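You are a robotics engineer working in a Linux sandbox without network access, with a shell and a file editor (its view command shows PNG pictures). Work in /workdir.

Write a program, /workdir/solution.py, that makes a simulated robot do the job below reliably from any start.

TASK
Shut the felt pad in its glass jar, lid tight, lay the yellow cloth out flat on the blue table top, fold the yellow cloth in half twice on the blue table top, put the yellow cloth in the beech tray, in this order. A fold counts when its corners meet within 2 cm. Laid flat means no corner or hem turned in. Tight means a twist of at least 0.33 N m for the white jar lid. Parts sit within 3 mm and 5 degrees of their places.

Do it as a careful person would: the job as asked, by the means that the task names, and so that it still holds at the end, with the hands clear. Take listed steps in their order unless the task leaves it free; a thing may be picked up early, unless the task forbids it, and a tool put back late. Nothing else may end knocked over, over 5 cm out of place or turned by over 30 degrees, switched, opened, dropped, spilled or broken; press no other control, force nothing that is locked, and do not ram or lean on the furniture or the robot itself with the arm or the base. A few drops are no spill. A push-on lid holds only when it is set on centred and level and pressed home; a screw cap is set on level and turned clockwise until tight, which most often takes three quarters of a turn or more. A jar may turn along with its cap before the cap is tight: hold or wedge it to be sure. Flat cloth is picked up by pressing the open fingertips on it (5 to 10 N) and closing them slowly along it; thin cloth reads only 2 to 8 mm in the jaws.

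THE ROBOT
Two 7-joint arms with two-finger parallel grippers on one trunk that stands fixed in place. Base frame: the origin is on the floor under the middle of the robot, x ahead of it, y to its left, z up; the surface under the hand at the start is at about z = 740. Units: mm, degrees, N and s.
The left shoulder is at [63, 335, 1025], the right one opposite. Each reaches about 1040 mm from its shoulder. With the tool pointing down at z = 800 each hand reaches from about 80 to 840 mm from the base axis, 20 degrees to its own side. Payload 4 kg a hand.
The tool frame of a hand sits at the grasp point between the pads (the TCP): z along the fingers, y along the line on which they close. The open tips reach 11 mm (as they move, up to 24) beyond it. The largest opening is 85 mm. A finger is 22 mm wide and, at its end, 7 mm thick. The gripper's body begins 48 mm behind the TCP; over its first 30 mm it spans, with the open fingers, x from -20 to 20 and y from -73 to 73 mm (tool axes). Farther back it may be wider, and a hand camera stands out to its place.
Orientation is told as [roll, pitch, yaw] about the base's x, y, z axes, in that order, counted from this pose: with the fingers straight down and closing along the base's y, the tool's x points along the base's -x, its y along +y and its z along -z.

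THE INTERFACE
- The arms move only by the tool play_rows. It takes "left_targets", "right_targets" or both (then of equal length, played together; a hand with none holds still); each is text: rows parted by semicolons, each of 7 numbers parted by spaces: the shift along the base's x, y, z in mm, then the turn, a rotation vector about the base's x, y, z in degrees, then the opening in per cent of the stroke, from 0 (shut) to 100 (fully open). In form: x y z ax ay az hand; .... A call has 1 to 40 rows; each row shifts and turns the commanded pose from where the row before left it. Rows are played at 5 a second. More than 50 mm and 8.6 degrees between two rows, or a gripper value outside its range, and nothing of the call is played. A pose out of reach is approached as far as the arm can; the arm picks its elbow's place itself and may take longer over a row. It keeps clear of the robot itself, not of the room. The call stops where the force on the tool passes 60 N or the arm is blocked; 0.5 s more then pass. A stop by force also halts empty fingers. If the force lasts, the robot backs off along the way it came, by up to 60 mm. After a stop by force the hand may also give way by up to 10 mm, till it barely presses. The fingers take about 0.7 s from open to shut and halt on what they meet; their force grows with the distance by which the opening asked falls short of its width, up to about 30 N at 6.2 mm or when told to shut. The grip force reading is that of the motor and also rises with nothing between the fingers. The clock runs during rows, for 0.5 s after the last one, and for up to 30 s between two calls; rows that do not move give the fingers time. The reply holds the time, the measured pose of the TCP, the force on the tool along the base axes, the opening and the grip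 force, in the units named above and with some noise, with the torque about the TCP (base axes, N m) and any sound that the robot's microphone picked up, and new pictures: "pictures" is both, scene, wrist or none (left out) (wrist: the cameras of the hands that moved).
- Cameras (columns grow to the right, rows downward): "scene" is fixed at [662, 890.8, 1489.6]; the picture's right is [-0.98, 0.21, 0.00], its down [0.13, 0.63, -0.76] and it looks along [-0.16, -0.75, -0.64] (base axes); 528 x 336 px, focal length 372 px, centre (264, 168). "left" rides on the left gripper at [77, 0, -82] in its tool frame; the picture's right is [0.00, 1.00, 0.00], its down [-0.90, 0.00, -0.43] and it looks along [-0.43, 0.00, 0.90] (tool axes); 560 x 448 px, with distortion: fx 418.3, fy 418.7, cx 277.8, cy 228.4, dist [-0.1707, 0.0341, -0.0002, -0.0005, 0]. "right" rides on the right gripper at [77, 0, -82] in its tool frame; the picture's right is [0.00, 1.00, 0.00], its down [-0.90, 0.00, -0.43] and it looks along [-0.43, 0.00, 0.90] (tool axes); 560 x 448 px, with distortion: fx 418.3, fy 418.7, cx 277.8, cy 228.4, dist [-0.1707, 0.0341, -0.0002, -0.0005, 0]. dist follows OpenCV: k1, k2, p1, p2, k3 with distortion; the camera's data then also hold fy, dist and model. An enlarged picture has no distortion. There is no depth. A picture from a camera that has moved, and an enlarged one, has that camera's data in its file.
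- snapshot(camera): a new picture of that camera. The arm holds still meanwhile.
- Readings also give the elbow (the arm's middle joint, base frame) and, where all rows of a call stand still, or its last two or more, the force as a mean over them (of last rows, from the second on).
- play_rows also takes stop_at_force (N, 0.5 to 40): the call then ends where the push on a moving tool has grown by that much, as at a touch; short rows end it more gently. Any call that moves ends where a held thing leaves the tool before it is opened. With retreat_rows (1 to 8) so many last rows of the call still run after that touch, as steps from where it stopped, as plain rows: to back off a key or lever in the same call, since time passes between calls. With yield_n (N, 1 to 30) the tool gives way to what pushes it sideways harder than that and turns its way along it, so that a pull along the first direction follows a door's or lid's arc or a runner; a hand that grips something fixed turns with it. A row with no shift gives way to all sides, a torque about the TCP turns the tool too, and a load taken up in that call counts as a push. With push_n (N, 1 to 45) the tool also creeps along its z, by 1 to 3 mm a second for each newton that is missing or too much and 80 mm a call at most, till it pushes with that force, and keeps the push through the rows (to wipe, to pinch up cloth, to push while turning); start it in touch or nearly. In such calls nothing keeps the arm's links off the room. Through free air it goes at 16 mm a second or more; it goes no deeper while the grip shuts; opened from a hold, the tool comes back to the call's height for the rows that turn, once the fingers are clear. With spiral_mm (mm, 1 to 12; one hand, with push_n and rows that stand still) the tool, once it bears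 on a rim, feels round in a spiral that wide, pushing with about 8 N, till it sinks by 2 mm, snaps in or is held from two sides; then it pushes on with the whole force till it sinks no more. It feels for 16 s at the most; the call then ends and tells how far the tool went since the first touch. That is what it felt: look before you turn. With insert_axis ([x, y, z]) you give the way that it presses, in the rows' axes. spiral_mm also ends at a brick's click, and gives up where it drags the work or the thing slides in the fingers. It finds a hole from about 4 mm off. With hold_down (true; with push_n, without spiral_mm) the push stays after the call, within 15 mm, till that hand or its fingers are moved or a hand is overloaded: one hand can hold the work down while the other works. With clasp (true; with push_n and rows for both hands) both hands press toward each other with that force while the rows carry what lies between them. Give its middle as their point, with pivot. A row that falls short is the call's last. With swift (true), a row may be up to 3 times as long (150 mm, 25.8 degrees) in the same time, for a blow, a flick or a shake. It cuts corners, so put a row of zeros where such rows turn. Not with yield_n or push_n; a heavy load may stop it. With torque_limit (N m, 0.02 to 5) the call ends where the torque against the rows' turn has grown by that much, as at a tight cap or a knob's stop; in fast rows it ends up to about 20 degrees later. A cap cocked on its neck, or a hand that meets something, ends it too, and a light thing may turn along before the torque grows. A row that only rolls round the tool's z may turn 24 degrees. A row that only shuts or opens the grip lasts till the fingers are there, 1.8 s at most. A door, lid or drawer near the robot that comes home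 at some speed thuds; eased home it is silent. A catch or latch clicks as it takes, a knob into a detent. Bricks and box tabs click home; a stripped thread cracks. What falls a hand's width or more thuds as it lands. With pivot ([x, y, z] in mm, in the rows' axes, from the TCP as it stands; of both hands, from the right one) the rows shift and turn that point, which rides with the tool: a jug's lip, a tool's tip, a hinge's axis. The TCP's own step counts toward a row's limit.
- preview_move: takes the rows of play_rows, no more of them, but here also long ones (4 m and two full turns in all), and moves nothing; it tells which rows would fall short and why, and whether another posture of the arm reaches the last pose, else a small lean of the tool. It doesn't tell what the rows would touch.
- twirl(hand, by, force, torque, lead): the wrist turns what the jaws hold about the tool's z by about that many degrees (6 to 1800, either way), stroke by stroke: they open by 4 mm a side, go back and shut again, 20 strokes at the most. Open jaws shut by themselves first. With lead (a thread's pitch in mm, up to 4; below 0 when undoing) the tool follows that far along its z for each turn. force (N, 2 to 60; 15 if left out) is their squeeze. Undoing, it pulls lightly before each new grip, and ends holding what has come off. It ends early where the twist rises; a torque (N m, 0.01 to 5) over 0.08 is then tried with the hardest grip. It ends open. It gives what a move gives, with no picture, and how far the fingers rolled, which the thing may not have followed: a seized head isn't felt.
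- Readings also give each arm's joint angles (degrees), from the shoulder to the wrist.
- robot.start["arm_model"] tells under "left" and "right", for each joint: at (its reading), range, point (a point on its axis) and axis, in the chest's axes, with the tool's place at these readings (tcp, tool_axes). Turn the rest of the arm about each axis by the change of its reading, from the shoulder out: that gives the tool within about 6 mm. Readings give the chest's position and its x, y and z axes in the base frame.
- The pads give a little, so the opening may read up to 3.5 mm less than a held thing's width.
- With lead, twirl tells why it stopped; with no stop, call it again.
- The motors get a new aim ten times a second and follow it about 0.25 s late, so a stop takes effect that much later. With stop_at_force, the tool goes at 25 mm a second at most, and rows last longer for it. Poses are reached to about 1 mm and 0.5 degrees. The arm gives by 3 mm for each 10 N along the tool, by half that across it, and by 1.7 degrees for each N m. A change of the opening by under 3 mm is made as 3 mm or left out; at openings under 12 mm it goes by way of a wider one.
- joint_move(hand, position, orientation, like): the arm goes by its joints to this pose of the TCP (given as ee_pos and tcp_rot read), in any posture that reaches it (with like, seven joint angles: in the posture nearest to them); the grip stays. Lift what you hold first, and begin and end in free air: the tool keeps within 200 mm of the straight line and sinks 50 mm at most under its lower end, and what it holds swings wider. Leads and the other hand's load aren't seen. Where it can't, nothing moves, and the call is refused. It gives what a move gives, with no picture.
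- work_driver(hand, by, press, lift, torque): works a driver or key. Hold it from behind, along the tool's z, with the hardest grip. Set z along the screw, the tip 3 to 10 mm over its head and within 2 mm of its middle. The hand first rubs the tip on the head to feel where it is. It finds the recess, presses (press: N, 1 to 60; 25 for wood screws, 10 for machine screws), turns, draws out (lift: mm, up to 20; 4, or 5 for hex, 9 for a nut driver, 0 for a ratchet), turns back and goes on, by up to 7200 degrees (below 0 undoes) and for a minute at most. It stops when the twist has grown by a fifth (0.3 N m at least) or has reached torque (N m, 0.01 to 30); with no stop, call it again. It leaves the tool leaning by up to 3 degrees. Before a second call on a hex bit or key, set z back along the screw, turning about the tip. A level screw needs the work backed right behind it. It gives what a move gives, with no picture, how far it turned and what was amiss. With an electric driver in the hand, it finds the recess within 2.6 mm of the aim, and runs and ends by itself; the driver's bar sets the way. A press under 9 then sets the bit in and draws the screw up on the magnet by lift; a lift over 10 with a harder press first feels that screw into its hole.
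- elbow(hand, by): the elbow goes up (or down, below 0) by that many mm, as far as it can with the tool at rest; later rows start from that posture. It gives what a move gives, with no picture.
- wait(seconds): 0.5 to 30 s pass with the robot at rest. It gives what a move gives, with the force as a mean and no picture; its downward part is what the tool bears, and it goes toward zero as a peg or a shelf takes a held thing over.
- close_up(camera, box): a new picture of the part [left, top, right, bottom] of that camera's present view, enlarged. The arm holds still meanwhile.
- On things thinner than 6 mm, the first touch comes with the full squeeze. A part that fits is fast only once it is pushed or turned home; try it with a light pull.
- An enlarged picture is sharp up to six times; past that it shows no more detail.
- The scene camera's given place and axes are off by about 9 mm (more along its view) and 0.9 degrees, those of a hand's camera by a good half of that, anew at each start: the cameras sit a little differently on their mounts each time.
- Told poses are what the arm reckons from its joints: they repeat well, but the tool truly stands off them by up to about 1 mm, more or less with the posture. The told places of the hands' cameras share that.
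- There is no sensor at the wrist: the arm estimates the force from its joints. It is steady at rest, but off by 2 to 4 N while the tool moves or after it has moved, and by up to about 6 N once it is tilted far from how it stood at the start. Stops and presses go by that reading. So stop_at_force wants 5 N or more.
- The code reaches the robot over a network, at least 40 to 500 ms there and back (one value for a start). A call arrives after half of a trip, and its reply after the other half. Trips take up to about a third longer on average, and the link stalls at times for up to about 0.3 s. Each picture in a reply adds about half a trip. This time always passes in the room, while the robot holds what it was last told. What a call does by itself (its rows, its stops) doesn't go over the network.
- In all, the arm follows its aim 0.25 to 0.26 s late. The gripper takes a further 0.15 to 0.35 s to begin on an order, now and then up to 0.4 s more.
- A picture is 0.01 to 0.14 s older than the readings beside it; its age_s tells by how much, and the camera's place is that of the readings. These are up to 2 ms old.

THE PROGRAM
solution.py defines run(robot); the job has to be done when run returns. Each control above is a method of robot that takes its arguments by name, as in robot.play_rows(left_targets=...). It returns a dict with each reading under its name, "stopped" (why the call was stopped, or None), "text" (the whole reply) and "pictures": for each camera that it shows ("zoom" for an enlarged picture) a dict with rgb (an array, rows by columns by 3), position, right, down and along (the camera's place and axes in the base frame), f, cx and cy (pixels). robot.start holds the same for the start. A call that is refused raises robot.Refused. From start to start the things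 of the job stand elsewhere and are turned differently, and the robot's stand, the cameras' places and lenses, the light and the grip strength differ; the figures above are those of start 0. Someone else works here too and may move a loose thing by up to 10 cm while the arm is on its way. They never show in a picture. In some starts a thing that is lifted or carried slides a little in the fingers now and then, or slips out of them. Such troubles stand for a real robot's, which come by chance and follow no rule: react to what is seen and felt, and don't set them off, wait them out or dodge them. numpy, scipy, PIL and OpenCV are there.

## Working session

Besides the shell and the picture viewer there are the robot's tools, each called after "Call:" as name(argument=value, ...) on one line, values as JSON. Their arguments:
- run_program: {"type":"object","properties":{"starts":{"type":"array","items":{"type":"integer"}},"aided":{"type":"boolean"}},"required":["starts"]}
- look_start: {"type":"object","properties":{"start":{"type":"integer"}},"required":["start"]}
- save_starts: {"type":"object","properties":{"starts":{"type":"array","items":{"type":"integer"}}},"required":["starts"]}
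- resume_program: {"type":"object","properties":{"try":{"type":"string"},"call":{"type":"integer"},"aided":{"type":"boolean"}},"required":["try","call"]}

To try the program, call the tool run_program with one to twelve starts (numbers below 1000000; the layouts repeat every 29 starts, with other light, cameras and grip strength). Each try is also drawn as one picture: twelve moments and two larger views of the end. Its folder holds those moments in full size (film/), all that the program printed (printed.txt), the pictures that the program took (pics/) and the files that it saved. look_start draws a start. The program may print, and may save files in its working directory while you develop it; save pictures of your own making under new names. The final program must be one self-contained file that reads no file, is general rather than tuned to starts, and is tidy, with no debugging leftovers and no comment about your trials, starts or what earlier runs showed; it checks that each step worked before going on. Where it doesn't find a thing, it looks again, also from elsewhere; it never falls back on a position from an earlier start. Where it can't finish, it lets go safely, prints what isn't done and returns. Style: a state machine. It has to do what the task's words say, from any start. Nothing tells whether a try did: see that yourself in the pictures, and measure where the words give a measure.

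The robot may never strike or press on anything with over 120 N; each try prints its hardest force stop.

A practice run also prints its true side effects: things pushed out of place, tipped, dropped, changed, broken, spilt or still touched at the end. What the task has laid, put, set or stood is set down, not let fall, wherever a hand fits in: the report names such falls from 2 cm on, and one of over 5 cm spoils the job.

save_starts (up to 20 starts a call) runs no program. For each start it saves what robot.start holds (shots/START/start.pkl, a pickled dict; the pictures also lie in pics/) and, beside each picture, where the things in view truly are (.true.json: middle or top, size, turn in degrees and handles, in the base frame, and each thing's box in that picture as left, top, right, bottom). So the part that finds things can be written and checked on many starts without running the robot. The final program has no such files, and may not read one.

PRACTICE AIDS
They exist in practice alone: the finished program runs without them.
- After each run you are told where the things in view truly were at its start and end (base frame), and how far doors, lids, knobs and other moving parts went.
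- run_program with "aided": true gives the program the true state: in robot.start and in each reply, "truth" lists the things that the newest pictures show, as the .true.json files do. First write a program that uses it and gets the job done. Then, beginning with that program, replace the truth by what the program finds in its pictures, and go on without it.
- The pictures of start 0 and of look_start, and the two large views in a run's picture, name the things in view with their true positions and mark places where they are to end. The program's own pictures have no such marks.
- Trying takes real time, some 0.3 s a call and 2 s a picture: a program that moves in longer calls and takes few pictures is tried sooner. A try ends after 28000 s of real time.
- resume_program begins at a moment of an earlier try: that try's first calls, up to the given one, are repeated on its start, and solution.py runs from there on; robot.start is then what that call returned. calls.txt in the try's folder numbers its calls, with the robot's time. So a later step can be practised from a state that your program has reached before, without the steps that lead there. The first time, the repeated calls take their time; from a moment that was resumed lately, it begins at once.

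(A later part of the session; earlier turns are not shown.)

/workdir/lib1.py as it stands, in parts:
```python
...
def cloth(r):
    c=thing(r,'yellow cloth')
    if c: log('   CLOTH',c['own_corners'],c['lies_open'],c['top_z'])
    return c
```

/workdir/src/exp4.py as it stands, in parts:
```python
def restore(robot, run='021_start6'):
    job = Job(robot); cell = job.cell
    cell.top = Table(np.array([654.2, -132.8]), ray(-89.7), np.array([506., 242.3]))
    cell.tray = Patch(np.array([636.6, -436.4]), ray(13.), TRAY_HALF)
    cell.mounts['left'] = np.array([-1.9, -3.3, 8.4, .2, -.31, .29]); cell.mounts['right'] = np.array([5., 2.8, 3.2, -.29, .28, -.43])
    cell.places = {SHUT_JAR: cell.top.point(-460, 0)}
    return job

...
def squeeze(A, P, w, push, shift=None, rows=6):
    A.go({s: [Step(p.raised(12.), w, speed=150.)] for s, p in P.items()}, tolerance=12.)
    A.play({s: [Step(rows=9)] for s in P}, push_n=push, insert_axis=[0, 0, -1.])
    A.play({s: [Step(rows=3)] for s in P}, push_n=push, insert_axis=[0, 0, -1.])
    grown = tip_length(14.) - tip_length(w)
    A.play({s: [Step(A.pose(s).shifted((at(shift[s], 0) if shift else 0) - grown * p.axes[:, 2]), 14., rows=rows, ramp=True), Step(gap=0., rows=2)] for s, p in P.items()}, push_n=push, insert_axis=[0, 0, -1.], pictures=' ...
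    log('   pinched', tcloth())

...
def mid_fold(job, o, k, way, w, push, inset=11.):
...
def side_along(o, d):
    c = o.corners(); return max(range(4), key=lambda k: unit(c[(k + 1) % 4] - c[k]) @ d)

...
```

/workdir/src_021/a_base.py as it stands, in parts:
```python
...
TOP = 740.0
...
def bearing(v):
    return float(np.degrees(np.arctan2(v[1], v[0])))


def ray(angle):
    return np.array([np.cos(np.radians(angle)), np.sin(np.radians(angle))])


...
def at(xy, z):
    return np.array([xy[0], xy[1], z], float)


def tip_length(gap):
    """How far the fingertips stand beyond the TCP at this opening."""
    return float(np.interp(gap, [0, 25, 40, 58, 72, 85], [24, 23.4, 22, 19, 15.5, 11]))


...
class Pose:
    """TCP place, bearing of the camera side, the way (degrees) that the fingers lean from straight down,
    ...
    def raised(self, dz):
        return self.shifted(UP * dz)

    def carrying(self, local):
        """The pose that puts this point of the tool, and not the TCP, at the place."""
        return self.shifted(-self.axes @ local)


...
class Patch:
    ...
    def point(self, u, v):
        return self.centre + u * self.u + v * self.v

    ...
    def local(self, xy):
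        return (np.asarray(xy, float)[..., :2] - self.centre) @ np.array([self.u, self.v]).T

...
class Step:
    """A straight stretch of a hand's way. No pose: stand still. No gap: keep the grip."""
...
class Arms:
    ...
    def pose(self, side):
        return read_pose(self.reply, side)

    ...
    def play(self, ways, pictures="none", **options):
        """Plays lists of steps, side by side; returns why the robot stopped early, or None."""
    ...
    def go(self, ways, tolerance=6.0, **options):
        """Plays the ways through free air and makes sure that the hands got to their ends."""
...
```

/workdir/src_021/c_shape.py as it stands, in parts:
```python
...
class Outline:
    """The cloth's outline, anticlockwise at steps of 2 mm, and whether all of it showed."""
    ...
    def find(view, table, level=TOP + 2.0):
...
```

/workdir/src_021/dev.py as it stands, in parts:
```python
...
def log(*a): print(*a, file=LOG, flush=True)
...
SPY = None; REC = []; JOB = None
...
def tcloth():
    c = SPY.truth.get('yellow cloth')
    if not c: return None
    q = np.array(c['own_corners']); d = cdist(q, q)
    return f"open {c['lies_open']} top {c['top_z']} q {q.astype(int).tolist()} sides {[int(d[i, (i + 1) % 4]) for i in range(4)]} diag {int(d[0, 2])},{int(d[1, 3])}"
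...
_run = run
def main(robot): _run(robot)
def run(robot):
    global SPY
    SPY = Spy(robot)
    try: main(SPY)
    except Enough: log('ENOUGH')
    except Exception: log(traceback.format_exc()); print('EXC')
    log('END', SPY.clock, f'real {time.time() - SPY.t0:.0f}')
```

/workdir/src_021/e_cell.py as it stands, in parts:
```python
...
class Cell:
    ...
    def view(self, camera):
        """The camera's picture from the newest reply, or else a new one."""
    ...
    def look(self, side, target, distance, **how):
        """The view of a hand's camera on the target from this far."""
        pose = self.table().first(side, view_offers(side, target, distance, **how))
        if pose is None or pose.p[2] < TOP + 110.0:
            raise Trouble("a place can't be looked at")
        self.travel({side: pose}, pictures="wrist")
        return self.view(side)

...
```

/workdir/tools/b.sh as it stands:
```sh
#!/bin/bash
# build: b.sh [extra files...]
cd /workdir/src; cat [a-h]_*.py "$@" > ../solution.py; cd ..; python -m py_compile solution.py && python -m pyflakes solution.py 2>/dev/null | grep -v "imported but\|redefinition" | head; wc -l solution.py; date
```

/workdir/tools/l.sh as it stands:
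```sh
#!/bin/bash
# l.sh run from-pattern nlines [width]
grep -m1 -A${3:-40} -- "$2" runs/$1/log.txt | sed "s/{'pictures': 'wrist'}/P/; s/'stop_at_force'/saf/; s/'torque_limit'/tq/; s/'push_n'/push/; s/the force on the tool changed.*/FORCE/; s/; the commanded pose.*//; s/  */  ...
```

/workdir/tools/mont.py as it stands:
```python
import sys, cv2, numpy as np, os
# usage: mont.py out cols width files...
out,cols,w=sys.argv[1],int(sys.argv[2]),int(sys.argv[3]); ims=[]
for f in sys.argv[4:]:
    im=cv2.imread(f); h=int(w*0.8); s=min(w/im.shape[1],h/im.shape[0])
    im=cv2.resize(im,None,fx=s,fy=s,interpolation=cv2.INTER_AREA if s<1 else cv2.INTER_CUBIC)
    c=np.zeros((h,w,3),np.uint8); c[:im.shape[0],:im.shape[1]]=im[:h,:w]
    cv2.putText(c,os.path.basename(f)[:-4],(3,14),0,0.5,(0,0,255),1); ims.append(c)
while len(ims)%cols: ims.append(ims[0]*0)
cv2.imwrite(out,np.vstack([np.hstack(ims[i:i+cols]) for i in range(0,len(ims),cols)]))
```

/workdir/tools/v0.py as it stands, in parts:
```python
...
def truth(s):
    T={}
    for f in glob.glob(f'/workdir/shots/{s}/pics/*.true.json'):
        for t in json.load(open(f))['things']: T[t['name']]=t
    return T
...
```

```bash
cd /workdir; tools/l.sh 022_start6 "" 80 230; ls runs/022_start6/pics | grep -v json
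```

```text
[1] 520.3s 5r travel<look P |r [553.3 -63.7 1245.5] h29 l[25 13] F[-0.6 -1.4 -0.1] Mz-0.12 gap 85.2/0
 LOOK share 1.005 whole True flat True sides [376. 351. 376. 356.] miss None TRUE open 1.0 top 749.0 q [[428, 173, 741], [431, -182, 741], [806, -178, 741], [804, 169, 741]] sides [355, 375, 347, 376] diag 515,512
[2] Nones close_up _look<main {'camera': 'right', 'box': [67, 19, 441, 396]}
[3] 525.5s 20r travel<mid_fold |l [615. 161.4 856.7] h-90 l[0 0] F[-0.8 0. -0.7] Mz-0.05 gap 50.4/0 |r [616.6 -169.4 856. ] h90 l[0 0] F[-2. -0.8 -0.3] Mz-0.11 gap 50.4/0
[4] 526.8s 3r squeeze<mid_fold |l [616.5 161.9 772.8] h-90 l[0 0] F[-0.3 1.3 0.7] Mz0.09 gap 50.4/0 |r [617.8 -169.3 774. ] h90 l[0 0] F[-1. -0.8 -0.3] Mz-0.19 gap 50.4/0
[5] 529.3s 9r squeeze<mid_fold {push: 8.0} |l [616.5 161.8 763.5] h-90 l[0 0] F[-1.5 1.9 8.1] Mz0.23 gap 50.8/2 |r [617.7 -169. 762.4] h90 l[0 0] F[-1.8 0.3 7.2] Mz-0.19 gap 50.4/1
[6] 530.5s 3r squeeze<mid_fold {push: 8.0} |l [616.5 161.8 763.5] h-90 l[0 0] F[-1.5 1.8 8.1] Mz0.23 gap 50.8/1 |r [617.7 -169. 762.4] h90 l[0 0] F[-2.2 0.6 8.3] Mz-0.18 gap 50.8/1
[7] 539.4s 8r squeeze<mid_fold {'pictures': 'both', push: 8.0} |l [618.1 161.1 766.7] h-90 l[0 0] F[-0.2 0.9 8. ] Mz0.12 gap 2.4/40 |r [619. -168.4 765.8] h90 l[1 0] F[-0.6 0.3 7.8] Mz-0.06 gap 4.8/5
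 pinched open 0.91 top 763.0 q [[451, 175, 741], [455, -183, 741], [786, -184, 741], [785, 174, 741]] sides [358, 331, 358, 334] diag 491,486
[8] 542.1s 9r mid_fold<main {'pictures': 'both'} |l [615.7 162. 964.2] h-90 l[0 0] F[1. 0.9 -1.4] Mz0.16 gap 2.4/40 |r [616.6 -169.7 962.6] h90 l[0 0] F[-1.1 0.4 -1. ] Mz-0.27 gap 2.4/40
 hanging open 0.08 top 957.0 q [[617, 175, 768], [621, -181, 770], [632, -185, 769], [618, 170, 767]] sides [356, 11, 355, 5] diag 360,351
[9] 543.8s 4r mid_fold<main |l [525.7 161.5 963.9] h-90 l[0 0] F[0.7 1.8 -0.1] Mz0.06 gap 2.4/40 |r [527.2 -169.8 962.6] h90 l[0 0] F[-0.1 0.6 -0.8] Mz-0.08 gap 2.4/40
[10] 545.4s wait mid_fold<main {'seconds': 1.0}
[11] 548.8s 14r mid_fold<main {'pictures': 'both'} |l [748.5 163.3 796.2] h-90 l[0 0] F[-0.5 0.5 0.7] Mz0.13 gap 2.4/40 |r [750.3 -169.1 795.1] h90 l[0 0] F[-1.9 0.4 -0.6] Mz0.03 gap 2.4/40
 low open 0.46 top 789.0 q [[591, 176, 745], [595, -181, 742], [599, -185, 741], [594, 169, 743]] sides [357, 5, 354, 7] diag 361,350
[12] 550.5s 4r mid_fold<main {'pictures': 'both'} |l [773.3 162.5 768.9] h-90 l[0 0] F[-1.7 1.5 4.2] Mz0.16 gap 2.4/40 |r [773.8 -168.1 767.2] h90 l[0 0] F[-1.2 1. 3.1] Mz-0.03 gap 2.4/40
 landed open 0.49 top 761.0 q [[603, 176, 745], [605, -181, 742], [609, -185, 741], [605, 170, 743]] sides [357, 5, 355, 6] diag 361,351
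[13] 552.2s 4r mid_fold<main {push: 3.0} |l [773.2 162.6 769.2] h-90 l[0 0] F[-1.4 1.1 3.4] Mz0.17 gap 2.4/40 |r [773.9 -168. 767.4] h90 l[0 0] F[-1.6 0.6 3.3] Mz-0.1 gap 2.4/40
[14] 553.9s 8r mid_fold<main {'pictures': 'both'} |l [776. 163.1 768.4] h-90 l[0 0] F[0.5 1.2 1.7] Mz0.07 gap 16.4/0 |r [777.7 -168.9 767. ] h90 l[0 0] F[-0.7 -0.3 2.7] Mz-0.16 gap 16.4/0
 ! left hand out of reach, approached as far as the arm can: row 2 (row 2: joint 4 at its end (1 is at the shoulder); short by 6.0 mm and 0.0 degrees) | right hand out of reach, approached as far as the arm can: row 2 (row 2: join
 opened open 0.51 top 758.0 q [[604, 175, 745], [607, -181, 742], [610, -185, 741], [606, 170, 743]] sides [356, 5, 355, 5] diag 360,351
[15] 556.9s 3r mid_fold<main |l [773.1 163.4 817.3] h-90 l[1 0] F[0.4 0.8 -1.3] Mz-0.04 gap 50.4/0 |r [774.7 -169.1 814.8] h90 l[1 0] F[1.1 1.2 -0.1] Mz-0.22 gap 50.4/0
 ! left hand out of reach, approached as far as the arm can: row 2 (row 2: joint 4 at its end (1 is at the shoulder); short by 11.0 mm and 0.0 degrees) | right hand out of reach, approached as far as the arm can: row 2 (row 2: joi
[16] 561.5s 18r travel<look |l [415.1 503.9 1059.8] h26 l[0 0] F[-0.8 -0.7 0.1] Mz0.19 gap 85.2/0
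[17] 565.2s 14r travel<look P |r [590.9 -56.6 1245.6] h28 l[25 13] F[-2.2 -1.6 -1.2] Mz-0.13 gap 85.2/0
 LOOK share 0.518 whole True flat False sides [357. 189. 358. 189.] miss None TRUE open 0.51 top 758.0 q [[604, 175, 745], [606, -180, 742], [610, -184, 741], [606, 170, 743]] sides [355, 5, 354, 5] diag 359,350
[18] Nones close_up _look<mid_fold {'camera': 'right', 'box': [114, 49, 432, 318]}
[19] 572.1s 18r travel<mid_fold |l [613. -2.9 860.4] h0 l[32 0] F[1.2 0. 0. ] Mz0.1 gap 50.4/0 |r [786.6 -3.1 857.3] h-0 l[16 0] F[-1.4 -0.1 -1.8] Mz-0.03 gap 50.4/0
[20] 573.3s 3r squeeze<mid_fold |l [613.2 -3.3 776. ] h0 l[32 0] F[1.8 -0.8 -0.4] Mz0.17 gap 50.4/0 |r [788.1 -2.9 777.8] h0 l[16 0] F[-1.8 0.1 -0.5] Mz-0.14 gap 50.4/0
[21] 575.8s 9r squeeze<mid_fold {push: 8.0} |l [613.9 -3.6 765.9] h0 l[32 0] F[-0.1 1. 8.3] Mz0.44 gap 50.4/2 |r [787.8 -2.8 764.3] h0 l[17 0] F[-3.7 -1.4 7.9] Mz-0.13 gap 50.8/1
[22] 577.0s 3r squeeze<mid_fold {push: 8.0} |l [613.7 -3.5 765.9] h0 l[32 0] F[0.8 0.6 7. ] Mz0.45 gap 50.4/1 |r [787.8 -2.8 764.3] h0 l[17 0] F[-3.9 -1.3 8. ] Mz-0.13 gap 50.8/2
[23] 585.3s 8r squeeze<mid_fold {'pictures': 'both', push: 8.0} |l [613.8 -4.6 768.4] h0 l[33 0] F[4.1 1.3 9.1] Mz-0.06 gap 4.8/10 |r [788.3 -2.1 767.4] h0 l[17 0] F[-2.5 0. 7.8] Mz-0.06 gap 2.4/40
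 pinched open 0.46 top 765.0 q [[596, 144, 744], [607, -160, 742], [610, -165, 741], [601, 146, 743]] sides [304, 5, 311, 5] diag 309,306
[24] 589.1s 9r mid_fold<main {'pictures': 'both'} |l [610.8 -3.8 913.3] h0 l[32 0] F[1.6 0.6 -1.9] Mz-0.34 gap 2.4/40 |r [784.2 -4.1 896.9] h0 l[16 0] F[-0.3 -0.4 -0.5] Mz-0.08 gap 2.4/40
 ! right hand out of reach, approached as far as the arm can: row 7 (row 7: joint 4 at its end (1 is at the shoulder); short by 11.0 mm and 0.0 degrees)
 hanging open 0.21 top 905.0 q [[582, 30, 741], [593, -55, 742], [599, -59, 741], [617, 59, 746]] sides [85, 7, 119, 45] diag 90,116
[25] 590.9s 4r mid_fold<main |l [610.6 18.9 913.3] h-0 l[32 0] F[1.2 -1.3 -1.2] Mz0.05 gap 2.4/40 |r [782.6 5.9 897.1] h0 l[17 0] F[-0.9 -0.8 -0.7] Mz-0.05 gap 2.4/40
 ! right hand out of reach, approached as far as the arm can: row 1 (row 1: joint 4 at its end (1 is at the shoulder); short by 13.0 mm and 0.0 degrees)
[26] 592.5s wait mid_fold<main {'seconds': 1.0}
[27] 595.9s 13r mid_fold<main {'pictures': 'both'} |l [616.6 -195.5 769.5] h0 l[33 0] F[2.7 6.4 17.1] Mz-0.15 gap 2.4/40 |r [790.2 -197.2 767.4] h0 l[19 2] F[-4.4 6.8 29.1] Mz-0.03 gap 2.8/40
 low open 0.26 top 766.0 q [[591, -66, 741], [599, -132, 742], [600, -122, 741], [642, -18, 747]] sides [66, 10, 112, 70] diag 56,121
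[28] 597.8s 4r mid_fold<main {'pictures': 'both'} |l [625.5 -222.6 769.4] h1 l[35 -1] F[2.2 -0.3 2.2] Mz0.06 gap 2.4/40 |r [798.5 -213.2 768.6] h1 l[20 3] F[-4.8 -0.4 3.8] Mz-0.07 gap 2.4/40
 ! stops so far: 1, the hardest at 62 N | stopped in row 4 (right hand): the force on the tool passed its limit at 62 N (the readings are from after the stop)
 landed open 0.26 top 766.0 q [[591, -93, 742], [604, -165, 741], [604, -154, 741], [639, -42, 747]] sides [73, 11, 117, 70] diag 62,128
[29] 599.5s 4r mid_fold<main {push: 3.0} |l [625.6 -222.5 769.5] h1 l[35 -1] F[2.2 -0.1 2.7] Mz0.05 gap 2.4/40 |r [798.4 -213.2 768.6] h1 l[20 3] F[-4.5 -0.6 3.2] Mz-0.06 gap 2.4/40
 ! stops so far: 1, the hardest at 62 N
[30] 601.7s 8r mid_fold<main {'pictures': 'both'} |l [624.5 -246.4 767. ] h1 l[35 -1] F[1. 1.7 1.6] Mz-0.08 gap 50.4/1 |r [798.2 -237.3 765.4] h1 l[20 3] F[-2.5 0.3 0.4] Mz-0.14 gap 49.6/0
 ! stops so far: 1, the hardest at 62 N
 opened open 0.28 top 766.0 q [[591, -95, 741], [604, -178, 741], [603, -164, 741], [638, -43, 747]] sides [84, 14, 126, 70] diag 70,139
[31] 604.0s 3r mid_fold<main |l [624.3 -247.2 856.8] h1 l[35 -1] F[0.7 -0.2 0.3] Mz0.3 gap 50.0/0 |r [798.5 -236.8 855.2] h1 l[20 3] F[-2.8 -1.2 0.5] Mz0.0 gap 49.6/0
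 ! stops so far: 1, the hardest at 62 N
[32] 608.6s 19r travel<look |l [415.4 502.6 1059.4] h25 l[0 0] F[0.6 -0.9 0.4] Mz0.06 gap 85.2/0
 ! stops so far: 1, the hardest at 62 N
[33] 612.1s 14r travel<look P |r [598.7 -192.6 1245.2] h14 l[27 7] F[-1.4 0. -0.7] Mz-0.16 gap 85.2/0
 ! stops so far: 1, the hardest at 62 N
 LOOK share 0.277 whole True flat False sides [188. 180. 210. 161.] miss None TRUE open 0.28 top 769.0 q [[591, -96, 741], [604, -178, 741], [603, -164, 741], [638, -43, 747]] sides [83, 14, 126, 71] diag 69,139
[34] Nones close_up _look<mid_fold {'camera': 'right', 'box': [157, 87, 357, 283]}
END 612.1 real 245
207_zoom.png
208_right.png
209_zoom.png
215_left.png
215_right.png
215_scene.png
216_left.png
216_right.png
216_scene.png
219_left.png
219_right.png
219_scene.png
220_left.png
220_right.png
220_scene.png
222_left.png
222_right.png
222_scene.png
225_right.png
226_zoom.png
231_left.png
231_right.png
231_scene.png
232_left.png
232_right.png
232_scene.png
235_left.png
235_right.png
235_scene.png
236_left.png
236_right.png
236_scene.png
238_left.png
238_right.png
238_scene.png
241_right.png
242_zoom.png
```

```bash
cd /workdir/runs/022_start6/pics && python /workdir/tools/mont.py /workdir/out/m.png 3 500 216_scene.png 222_scene.png 226_zoom.png 231_left.png 231_right.png 232_scene.png 232_left.png 232_right.png 242_zoom.png
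```

```text
(no output)
```

View /workdir/out/m.png

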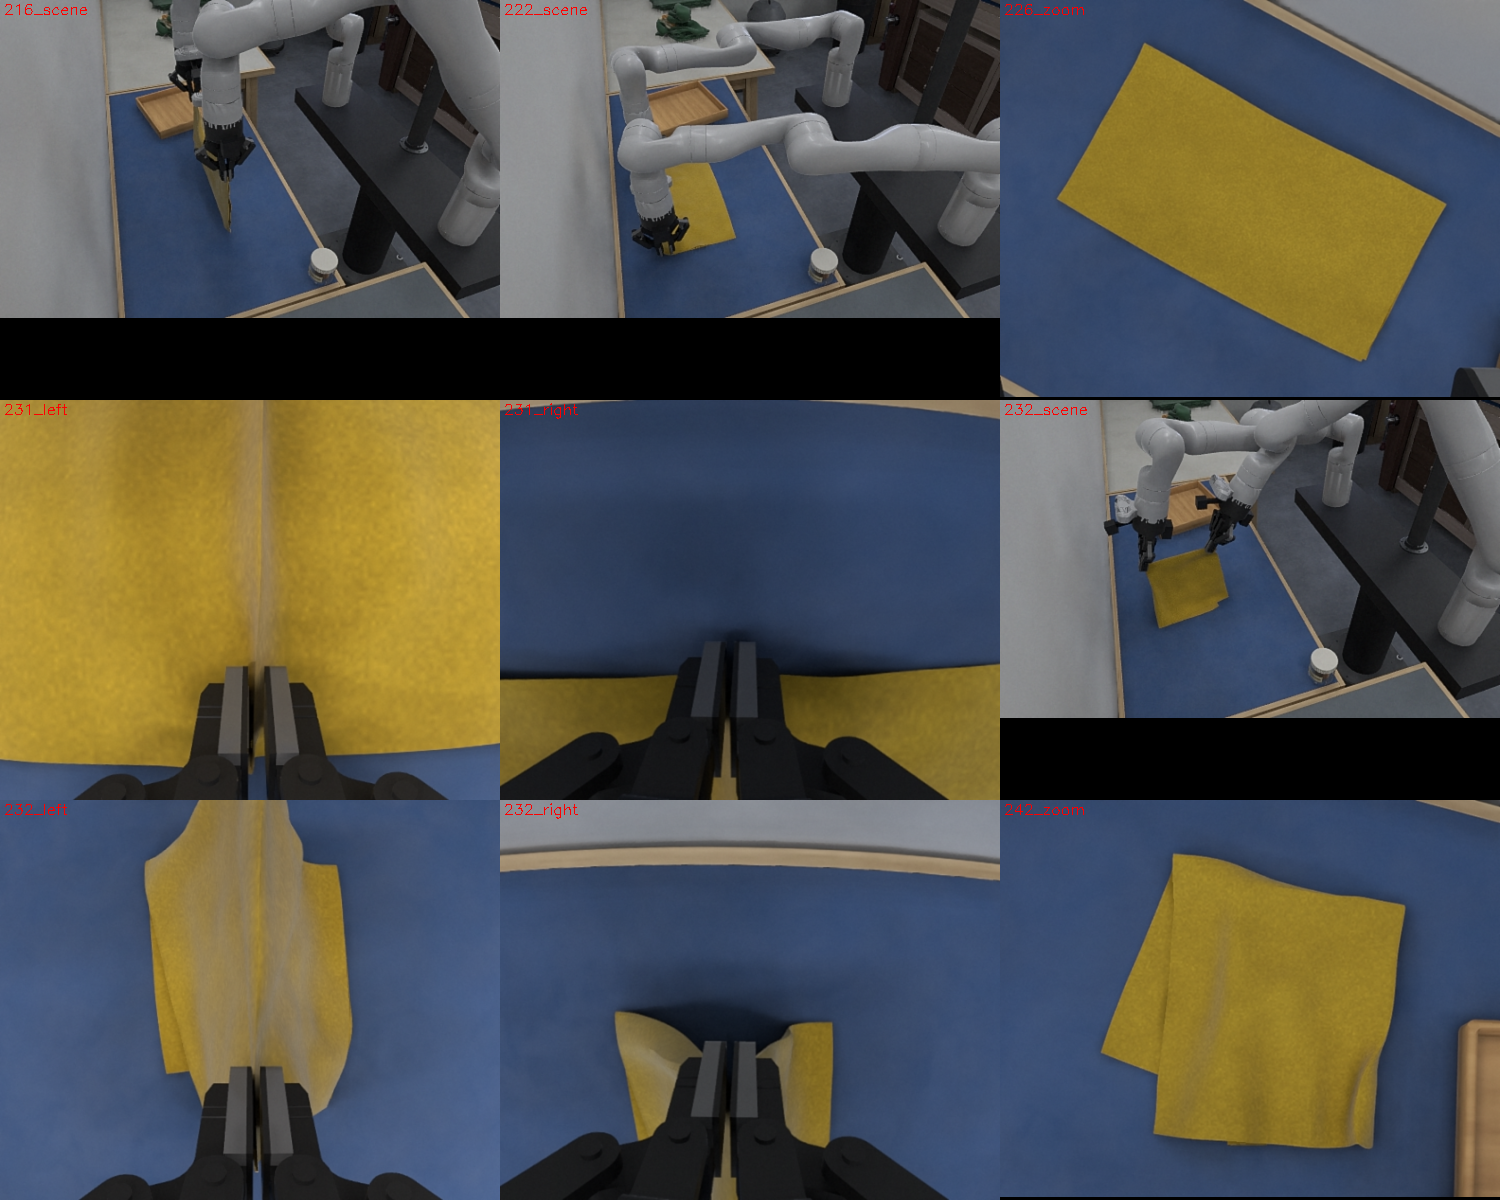

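```bash
cd /workdir && for s in 5 6 12 25; do echo == $s; sed -n '/STATE second_fold/,$p' runs/021_start$s/log.txt | grep -E "pinch<|follow<|TRAIL" | sed -E 's/\|([lr]) \[[^]]*\] h[-0-9]* l(\[[^]]*\]) F[^]]*\] Mz[^ ]* /\1\2 /g; s/  */ /g' | grep -v "50\.[0-9]/\|49\.[0-9]/" | cut -c1-200; done; grep -h "gap" runs/021_*/log.txt | grep "follow<" | grep -o "gap [0-9.]*/[0-9]*" | awk -F'[ /]' '{print $2}' | sort -n | uniq -c | tr '\n' ' '
```

```text
== 5
[161] 528.7s 8r pinch<fold {'push_n': 8.0} l[25 0] gap 4.5/35 r[0 0] gap 3.2/8
[162] 533.1s 18r follow<fold l[ 0 -24] gap 4.0/35 r[0 0] gap 3.2/7
[163] 535.6s 5r follow<fold l[ 0 -24] gap 4.0/35 r[0 0] gap 3.2/7
[165] 544.7s 34r follow<fold {'pictures': 'wrist'} l[ 0 -24] gap 4.0/34 r[0 0] gap 3.2/7
 TRAIL left [437.9 97.3] aim [437.7 108. ] open 0.24 top 890.0 q [[455, 62, 743], [547, 65, 870], [535, 103, 855], [439, 86, 749]] sides [156, 42, 144, 29] diag 143,163
 TRAIL right [446.4 -70.7] aim [437.9 -59.4] open 0.24 top 890.0 q [[455, 62, 743], [547, 65, 870], [535, 103, 855], [439, 86, 749]] sides [156, 42, 144, 29] diag 143,163
[166] 546.7s 4r follow<fold l[ 2 -24] gap 4.0/34 r[0 0] gap 3.2/8
[167] 548.0s 3r follow<fold l[ 1 -24] gap 4.0/35 r[0 0] gap 3.2/8
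[178] 579.7s 8r pinch<lay_down {'push_n': 8.0} r[0 0] gap 6.0/15
[179] 582.2s 8r follow<lay_down r[0 0] gap 4.5/34
[180] 586.1s 12r follow<lay_down r[0 0] gap 4.5/34
[182] 590.9s 9r follow<lay_down r[0 0] gap 4.5/35
[183] 592.2s 3r follow<lay_down r[0 0] gap 4.5/34
== 6
[186] 590.8s 8r pinch<fold {'push_n': 8.0} l[16 -1] gap 2.8/13 r[0 0] gap 3.6/40
[187] 594.6s 16r follow<fold l[ 0 -11] gap 2.8/12 r[0 1] gap 3.2/40
[188] 596.3s 5r follow<fold l[ 0 -12] gap 2.8/12 r[0 0] gap 3.2/40
[190] 604.8s 32r follow<fold {'pictures': 'wrist'} l[ 0 -12] gap 2.8/13 r[0 0] gap 3.6/40
 TRAIL left [442.2 82.2] aim [428.3 88.2] open 0.24 top 882.0 q [[533, 83, 741], [536, 66, 863], [526, 91, 853], [441, 82, 741]] sides [123, 28, 140, 92] diag 112,155
 TRAIL right [434.2 -83.9] aim [430.3 -98.6] open 0.24 top 882.0 q [[533, 83, 741], [536, 66, 863], [526, 91, 853], [441, 82, 741]] sides [123, 28, 140, 92] diag 112,155
[191] 607.7s 8r follow<fold l[ 0 -12] gap 2.8/13 r[0 0] gap 3.2/40
[193] 616.3s 32r follow<fold {'pictures': 'wrist'} l[ 0 -12] gap 2.8/12 r[0 0] gap 3.2/40
 TRAIL left [441.9 92.2] aim [428.3 88.2] open 0.24 top 883.0 q [[455, 89, 741], [538, 65, 863], [527, 90, 853], [442, 92, 741]] sides [149, 29, 140, 13] diag 133,157
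 TRAIL right [437. -93.8] aim [430.3 -98.6] open 0.24 top 883.0 q [[455, 89, 741], [538, 65, 863], [527, 90, 853], [442, 92, 741]] sides [149, 29, 140, 13] diag 133,157
[194] 618.2s 4r follow<fold l[ 0 -12] gap 2.8/12 r[0 0] gap 3.2/40
[195] 619.5s 3r follow<fold l[ 0 -12] gap 2.8/12 r[0 0] gap 3.2/40
[205] 648.7s 8r pinch<lay_down {'push_n': 8.0} r[0 1] gap 6.0/21
[206] 650.7s 7r follow<lay_down r[0 0] gap 4.8/40
[207] 653.4s 10r follow<lay_down r[12 2] gap 4.8/40
[209] 657.3s 9r follow<lay_down r[0 0] gap 4.8/40
[210] 658.6s 3r follow<lay_down r[0 0] gap 4.8/40
== 12
[156] 484.4s 8r pinch<fold {'push_n': 8.0} l[1 0] gap 5.6/6 r[25 1] gap 2.5/12
[157] 488.7s 18r follow<fold l[12 0] gap 2.5/28 r[ 0 24] gap 2.5/13
[158] 490.4s 5r follow<fold l[0 0] gap 2.5/27 r[ 0 24] gap 2.5/13
[160] 499.2s 34r follow<fold {'pictures': 'wrist'} l[0 0] gap 2.5/27 r[ 0 24] gap 2.5/13
 TRAIL left [498.5 112.6] aim [480.9 108.6] open 0.22 top 895.0 q [[496, 1, 745], [503, -42, 742], [590, -53, 851], [576, 3, 863]] sides [43, 139, 58, 142] diag 151,148
 TRAIL right [496.6 -44.4] aim [481.8 -50.5] open 0.22 top 895.0 q [[496, 1, 745], [503, -42, 742], [590, -53, 851], [576, 3, 863]] sides [43, 139, 58, 142] diag 151,148
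[161] 501.1s 4r follow<fold l[0 0] gap 2.5/28 r[ 0 24] gap 2.5/12
[162] 503.0s 3r follow<fold l[0 0] gap 2.8/28 r[ 0 24] gap 2.5/13
[172] 529.0s 9r pinch<lay_down {'push_n': 8.0} r[0 0] gap 51.2/2
[173] 536.0s 8r pinch<lay_down {'push_n': 8.0} r[0 0] gap 7.6/4
[174] 539.4s 14r follow<lay_down r[0 1] gap 4.8/28
[175] 542.4s 12r follow<lay_down r[0 0] gap 4.8/28
[177] 547.0s 9r follow<lay_down r[0 0] gap 4.8/28
[178] 548.1s 3r follow<lay_down r[0 0] gap 4.8/29
== 25
[168] 563.5s 8r pinch<fold {'push_n': 8.0} l[25 0] gap 2.5/41 r[0 0] gap 2.5/41
[169] 567.9s 18r follow<fold l[ 0 -23] gap 2.5/41 r[-1 0] gap 2.0/41
[170] 569.7s 5r follow<fold l[ 0 -24] gap 2.5/41 r[0 0] gap 2.0/41
[172] 579.0s 35r follow<fold {'pictures': 'wrist'} l[ 0 -24] gap 2.5/41 r[0 0] gap 2.0/41
 TRAIL left [441.7 88.3] aim [436.4 101.3] open 0.26 top 895.0 q [[452, 86, 747], [441, 72, 741], [554, 34, 886], [540, 94, 851]] sides [18, 187, 70, 136] diag 180,149
 TRAIL right [457. -85.5] aim [436.1 -56.9] open 0.26 top 895.0 q [[452, 86, 747], [441, 72, 741], [554, 34, 886], [540, 94, 851]] sides [18, 187, 70, 136] diag 180,149
[173] 583.1s 10r follow<fold l[ 0 -24] gap 2.5/41 r[0 0] gap 2.0/40
[175] 592.4s 35r follow<fold {'pictures': 'wrist'} l[ 0 -24] gap 2.5/41 r[0 0] gap 2.0/41
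 TRAIL left [448.2 73.4] aim [436.4 101.3] open 0.26 top 887.0 q [[451, 69, 745], [434, 44, 741], [551, 42, 875], [538, 94, 854]] sides [30, 177, 57, 141] diag 166,161
 TRAIL right [ 460.7 -104.2] aim [436.1 -56.9] open 0.26 top 887.0 q [[451, 69, 745], [434, 44, 741], [551, 42, 875], [538, 94, 854]] sides [30, 177, 57, 141] diag 166,161
[176] 595.7s 10r follow<fold l[ 0 -24] gap 2.5/41 r[0 0] gap 2.0/41
[178] 605.0s 35r follow<fold {'pictures': 'wrist'} l[ 0 -24] gap 2.5/41 r[0 0] gap 2.0/41
 TRAIL left [452.3 79.4] aim [436.4 101.3] open 0.29 top 886.0 q [[450, 77, 744], [418, 6, 741], [557, 45, 860], [538, 95, 855]] sides [77, 187, 53, 142] diag 161,187
 TRAIL right [ 459.2 -117.4] aim [436.1 -56.9] open 0.29 top 886.0 q [[450, 77, 744], [418, 6, 741], [557, 45, 860], [538, 95, 855]] sides [77, 187, 53, 142] diag 161,187
[179] 607.1s 4r follow<fold l[ 1 -12] gap 2.5/41 r[0 1] gap 2.0/41
[180] 608.4s 3r follow<fold l[ 0 -12] gap 2.5/41 r[1 0] gap 2.0/40
[190] 635.3s 8r pinch<lay_down {'push_n': 8.0} r[0 0] gap 3.5/41
[191] 638.4s 8r follow<lay_down r[0 0] gap 3.5/41
[192] 641.7s 12r follow<lay_down r[0 0] gap 3.5/41
[194] 645.7s 9r follow<lay_down r[0 0] gap 3.5/41
[195] 647.2s 3r follow<lay_down r[0 0] gap 3.5/41
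      4 0.0       4 1.3       5 1.9      30 2.0       1 2.1       4 2.2     118 2.3      33 2.4      70 2.5      91 2.7     105 2.8      20 2.9      22 3.0      22 3.1      31 3.2       5 3.4      19 3.5      12 3.6       1 3.8       6 3.9       6 4.0       9 4.2       1 4.3       9 4.4      29 4.5       5 4.6      16 4.8       8 4.9       4 5.1       3 5.3       5 5.6      10 5.9       3 6.3       1 6.6       4 7.0       1 9.0       3 9.4       1 10.6       3 11.0       4 11.1 
```

```bash
cd /workdir && python - <<'EOF'
s=open('src/exp4.py').read()
s=s[:s.index('def main')]
open('src/explib4.py','w').write(s)
open('src/exp4.py','w').write('''
def main(robot):
    job = restore(robot); cell = job.cell; T = cell.top; A = cell.arms
    o = job.cloth.look()
    o = mid_fold(job, o, side_along(o, T.v), -T.v, 50., 8.)
    s = 'right'
    for w, push, tilt, inset in ((50, 8, 0, 11), (50, 16, 0, 11), (70, 8, 0, 11), (85, 8, 0, 11), (50, 8, 25, 11), (50, 8, 0, 2), (50, 25, 0, 11), (70, 16, 0, 2), (50, 4, 0, 11)):
        log('TRIAL', w, push, tilt, inset)
        o = Outline.find(cell.view(s), T) if log and 'P' in dir() and False else o
        q = np.array(SPY.truth['yellow cloth']['own_corners'])[:, :2]
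        far = min(T.local(q)[:, 1]); u = T.local(q)[:, 0].mean()
        h = bearing(T.v)
        P = {s: Pose(at(T.point(u, far - inset), TOP + 1), h, ray(h) * tilt).carrying([-11. * np.sign(tilt), 0, tip_length(w)])}
        A.go({s: [Step(P[s].raised(60), w)]})
        squeeze(A, P, w, push)
        A.play({s: [Step(A.pose(s).raised(45), speed=100.), Step(rows=3)]}, pictures='wrist'); log('  up', tcloth())
        robot.close_up(camera=s, box=[170, 200, 390, 440])
        A.play({s: [Step(A.pose(s).raised(-43), speed=100.)]})
        A.play({s: [Step(rows=4)]}, push_n=5., insert_axis=[0, 0, -1.])
        A.play({s: [Step(A.pose(s).raised(-12), 85., rows=8, ramp=True), Step(rows=2)]}, push_n=5., insert_axis=[0, 0, -1.])
        A.play({s: [Step(A.pose(s).raised(100))]}, pictures='both'); log('  down', tcloth())
''')
EOF
tools/b.sh dev.py explib4.py exp4.py
```

```text
1914 solution.py
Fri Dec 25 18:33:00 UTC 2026
```

Call:
resume_program(try="021_start6", call=166, aided=true)

```text
start 6: the program ran to its end; ended at 766 s after 117 calls; force stops 0; side effects: none; picture: runs/023_start6/film.png
truly, at the start (base frame, mm): glass jar middle [513.0, 202.0, 770.0], turned -173.0 degrees; felt pad middle [548.0, 94.0, 752.0], turned -114.0 degrees; white jar lid middle [616.0, 199.0, 747.0], turned -53.0 degrees; yellow cloth middle [709.0, -32.0, 762.0], its own corners [[690.0, -24.0, 741.0], [634.0, -136.0, 741.0], [815.0, -52.0, 742.0], [799.0, 54.0, 741.0]], 26% lying open; blue table top top [650.0, -140.0, 740.0], turned 90.0 degrees; cloth tray top [630.0, -443.0, 746.0], turned -77.0 degrees; beech tray middle [630.0, -443.0, 757.0], turned -77.0 degrees
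truly, at the end (base frame, mm): glass jar middle [446.0, 333.0, 770.0], turned 103.0 degrees; white jar lid middle [446.0, 333.0, 796.0], turned -59.0 degrees; yellow cloth middle [592.0, 12.0, 745.0], its own corners [[674.0, 167.0, 741.0], [715.0, -82.0, 741.0], [719.0, -98.0, 741.0], [678.0, 145.0, 741.0]], 45% lying open
```

```bash
cd /workdir; grep -E "LOOK|TRIAL|  up|  down|pinched|!|END|PRINT|Error|main<run \{'pictures': 'wrist" runs/023_start6/log.txt | sed 's/  */ /g' | cut -c1-190; cd runs/023_start6/pics; python /workdir/tools/mont.py /workdir/out/m.png 5 300 $(ls *zoom.png | tail -10)
```

```text
 LOOK share 1.005 whole True flat True sides [376. 351. 376. 355.] miss None TRUE open 1.0 top 749.0 q [[428, 173, 741], [431, -182, 741], [806, -178, 741], [804, 169, 741]] sides [355, 375,
 pinched open 0.91 top 765.0 q [[450, 175, 741], [454, -182, 741], [785, -185, 741], [784, 174, 741]] sides [357, 331, 359, 334] diag 491,485
 LOOK share 0.510 whole True flat False sides [359. 188. 355. 187.] miss None TRUE open 0.52 top 749.0 q [[620, 176, 741], [622, -181, 741], [625, -184, 743], [626, 172, 741]] sides [357, 4,
TRIAL 50 8 0 11
 pinched open 0.48 top 760.0 q [[639, 155, 741], [642, -159, 741], [646, -160, 743], [646, 147, 741]] sides [314, 4, 307, 10] diag 315,306
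[24] 582.4s 6r main<run {'pictures': 'wrist'} |r [610.2 -4.4 805.5] h0 l[0 0] F[-1. 1.2 -0.7] Mz-0.15 gap 2.4/40
 up open 0.47 top 798.0 q [[639, 155, 741], [642, -159, 741], [650, -151, 742], [649, 139, 741]] sides [314, 11, 290, 18] diag 306,298
 down open 0.5 top 757.0 q [[628, 174, 741], [634, -175, 741], [642, -169, 742], [637, 163, 741]] sides [349, 10, 332, 14] diag 343,338
TRIAL 50 16 0 11
 pinched open 0.48 top 764.0 q [[646, 156, 741], [648, -156, 741], [655, -150, 741], [653, 146, 741]] sides [312, 9, 296, 12] diag 306,302
[35] 605.8s 6r main<run {'pictures': 'wrist'} |r [617.7 -1.6 799.4] h0 l[0 0] F[-1.4 0.2 0.2] Mz-0.04 gap 2.4/40
 up open 0.47 top 794.0 q [[646, 156, 741], [648, -156, 741], [656, -150, 741], [653, 145, 741]] sides [312, 10, 295, 13] diag 306,301
 down open 0.5 top 760.0 q [[634, 174, 741], [648, -160, 741], [654, -155, 741], [641, 165, 741]] sides [334, 7, 320, 11] diag 329,325
TRIAL 70 8 0 11
 pinched open 0.46 top 771.0 q [[655, 148, 741], [671, -126, 741], [676, -123, 742], [660, 138, 741]] sides [274, 5, 261, 11] diag 271,264
[46] 625.0s 6r main<run {'pictures': 'wrist'} |r [623.8 6. 804.7] h0 l[0 0] F[-1.7 1.7 -0.7] Mz-0.29 gap 12.0/36
 up open 0.46 top 796.0 q [[655, 149, 741], [670, -132, 741], [675, -130, 742], [659, 137, 741]] sides [281, 5, 267, 12] diag 279,269
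 down open 0.49 top 764.0 q [[639, 171, 741], [666, -143, 741], [672, -141, 742], [645, 162, 741]] sides [315, 6, 304, 10] diag 313,305
TRIAL 85 8 0 11
 pinched open 0.42 top 781.0 q [[663, 135, 741], [690, -89, 741], [695, -86, 742], [664, 124, 742]] sides [225, 5, 212, 11] diag 223,214
[57] 646.9s 6r main<run {'pictures': 'wrist'} |r [628.6 12.2 805.9] h0 l[0 0] F[-0.6 -0.5 -1.1] Mz-0.04 gap 4.8/6
 up open 0.4 top 820.0 q [[670, 125, 741], [696, -70, 741], [700, -67, 742], [669, 109, 742]] sides [196, 5, 178, 16] diag 194,181
 down open 0.46 top 775.0 q [[653, 162, 741], [683, -126, 741], [688, -124, 742], [655, 150, 742]] sides [289, 5, 275, 12] diag 288,277
TRIAL 50 8 25 11
 pinched open 0.46 top 776.0 q [[653, 163, 741], [691, -108, 741], [694, -111, 742], [657, 153, 741]] sides [273, 4, 266, 10] diag 277,263
[68] 666.8s 6r main<run {'pictures': 'wrist'} |r [642. 15.4 804.9] h1 l[25 0] F[ 0.4 -0.1 0.2] Mz-0.14 gap 1.6/39
 up open 0.45 top 810.0 q [[653, 163, 741], [691, -108, 741], [694, -111, 742], [659, 132, 741]] sides [273, 4, 245, 31] diag 277,242
 down open 0.46 top 776.0 q [[653, 163, 741], [686, -124, 741], [688, -128, 742], [659, 133, 742]] sides [288, 4, 262, 30] diag 293,258
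TRIAL 50 8 0 2
 pinched open 0.46 top 777.0 q [[653, 163, 741], [688, -121, 741], [690, -125, 742], [659, 135, 741]] sides [286, 4, 261, 28] diag 290,257
[79] 690.8s 6r main<run {'pictures': 'wrist'} |r [651.4 10.9 804.3] h1 l[0 0] F[-0.3 0.3 -0.4] Mz-0.09 gap 0.0/32
 up open 0.47 top 778.0 q [[653, 163, 741], [688, -121, 741], [690, -125, 742], [660, 135, 741]] sides [286, 4, 261, 28] diag 290,257
 down open 0.46 top 776.0 q [[653, 163, 741], [686, -123, 741], [688, -127, 742], [660, 136, 741]] sides [287, 4, 264, 27] diag 292,260
TRIAL 50 25 0 11
 pinched open 0.44 top 779.0 q [[660, 158, 741], [696, -105, 741], [698, -112, 741], [666, 132, 741]] sides [265, 7, 246, 26] diag 272,238
[90] 714.8s 6r main<run {'pictures': 'wrist'} |r [643.1 12.3 789.5] h0 l[0 0] F[ 0. 1. -1.3] Mz-0.1 gap 5.2/5
 up open 0.44 top 800.0 q [[664, 148, 741], [695, -104, 741], [698, -111, 741], [668, 124, 741]] sides [253, 7, 236, 24] diag 261,229
 down open 0.48 top 770.0 q [[650, 175, 741], [692, -119, 741], [694, -128, 741], [657, 156, 741]] sides [296, 9, 286, 20] diag 306,277
TRIAL 70 16 0 2
 pinched open 0.44 top 775.0 q [[677, 152, 741], [708, -83, 741], [712, -92, 741], [680, 135, 742]] sides [237, 9, 229, 17] diag 246,219
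[101] 735.3s 6r main<run {'pictures': 'wrist'} |r [649. 20.7 798.9] h0 l[0 0] F[-1.3 1.2 -0.9] Mz-0.2 gap 3.2/15
 up open 0.43 top 803.0 q [[679, 149, 741], [715, -75, 741], [720, -86, 741], [680, 120, 741]] sides [226, 12, 209, 29] diag 238,198
 down open 0.45 top 775.0 q [[670, 170, 741], [717, -78, 741], [721, -91, 741], [674, 150, 741]] sides [252, 13, 245, 20] diag 265,232
TRIAL 50 4 0 11
 pinched open 0.44 top 777.0 q [[676, 161, 741], [724, -55, 741], [729, -69, 741], [679, 149, 742]] sides [221, 14, 223, 12] diag 236,208
[112] 759.3s 6r main<run {'pictures': 'wrist'} |r [659.8 37.7 809.4] h0 l[0 0] F[-0.8 1.4 -1.4] Mz-0.17 gap 3.2/4
 up open 0.42 top 807.0 q [[676, 163, 741], [722, -45, 741], [729, -60, 741], [678, 141, 742]] sides [213, 16, 207, 22] diag 229,191
 down open 0.45 top 776.0 q [[674, 167, 741], [715, -82, 741], [719, -98, 741], [678, 145, 741]] sides [252, 16, 246, 22] diag 268,229
END 766.2 real 520
```

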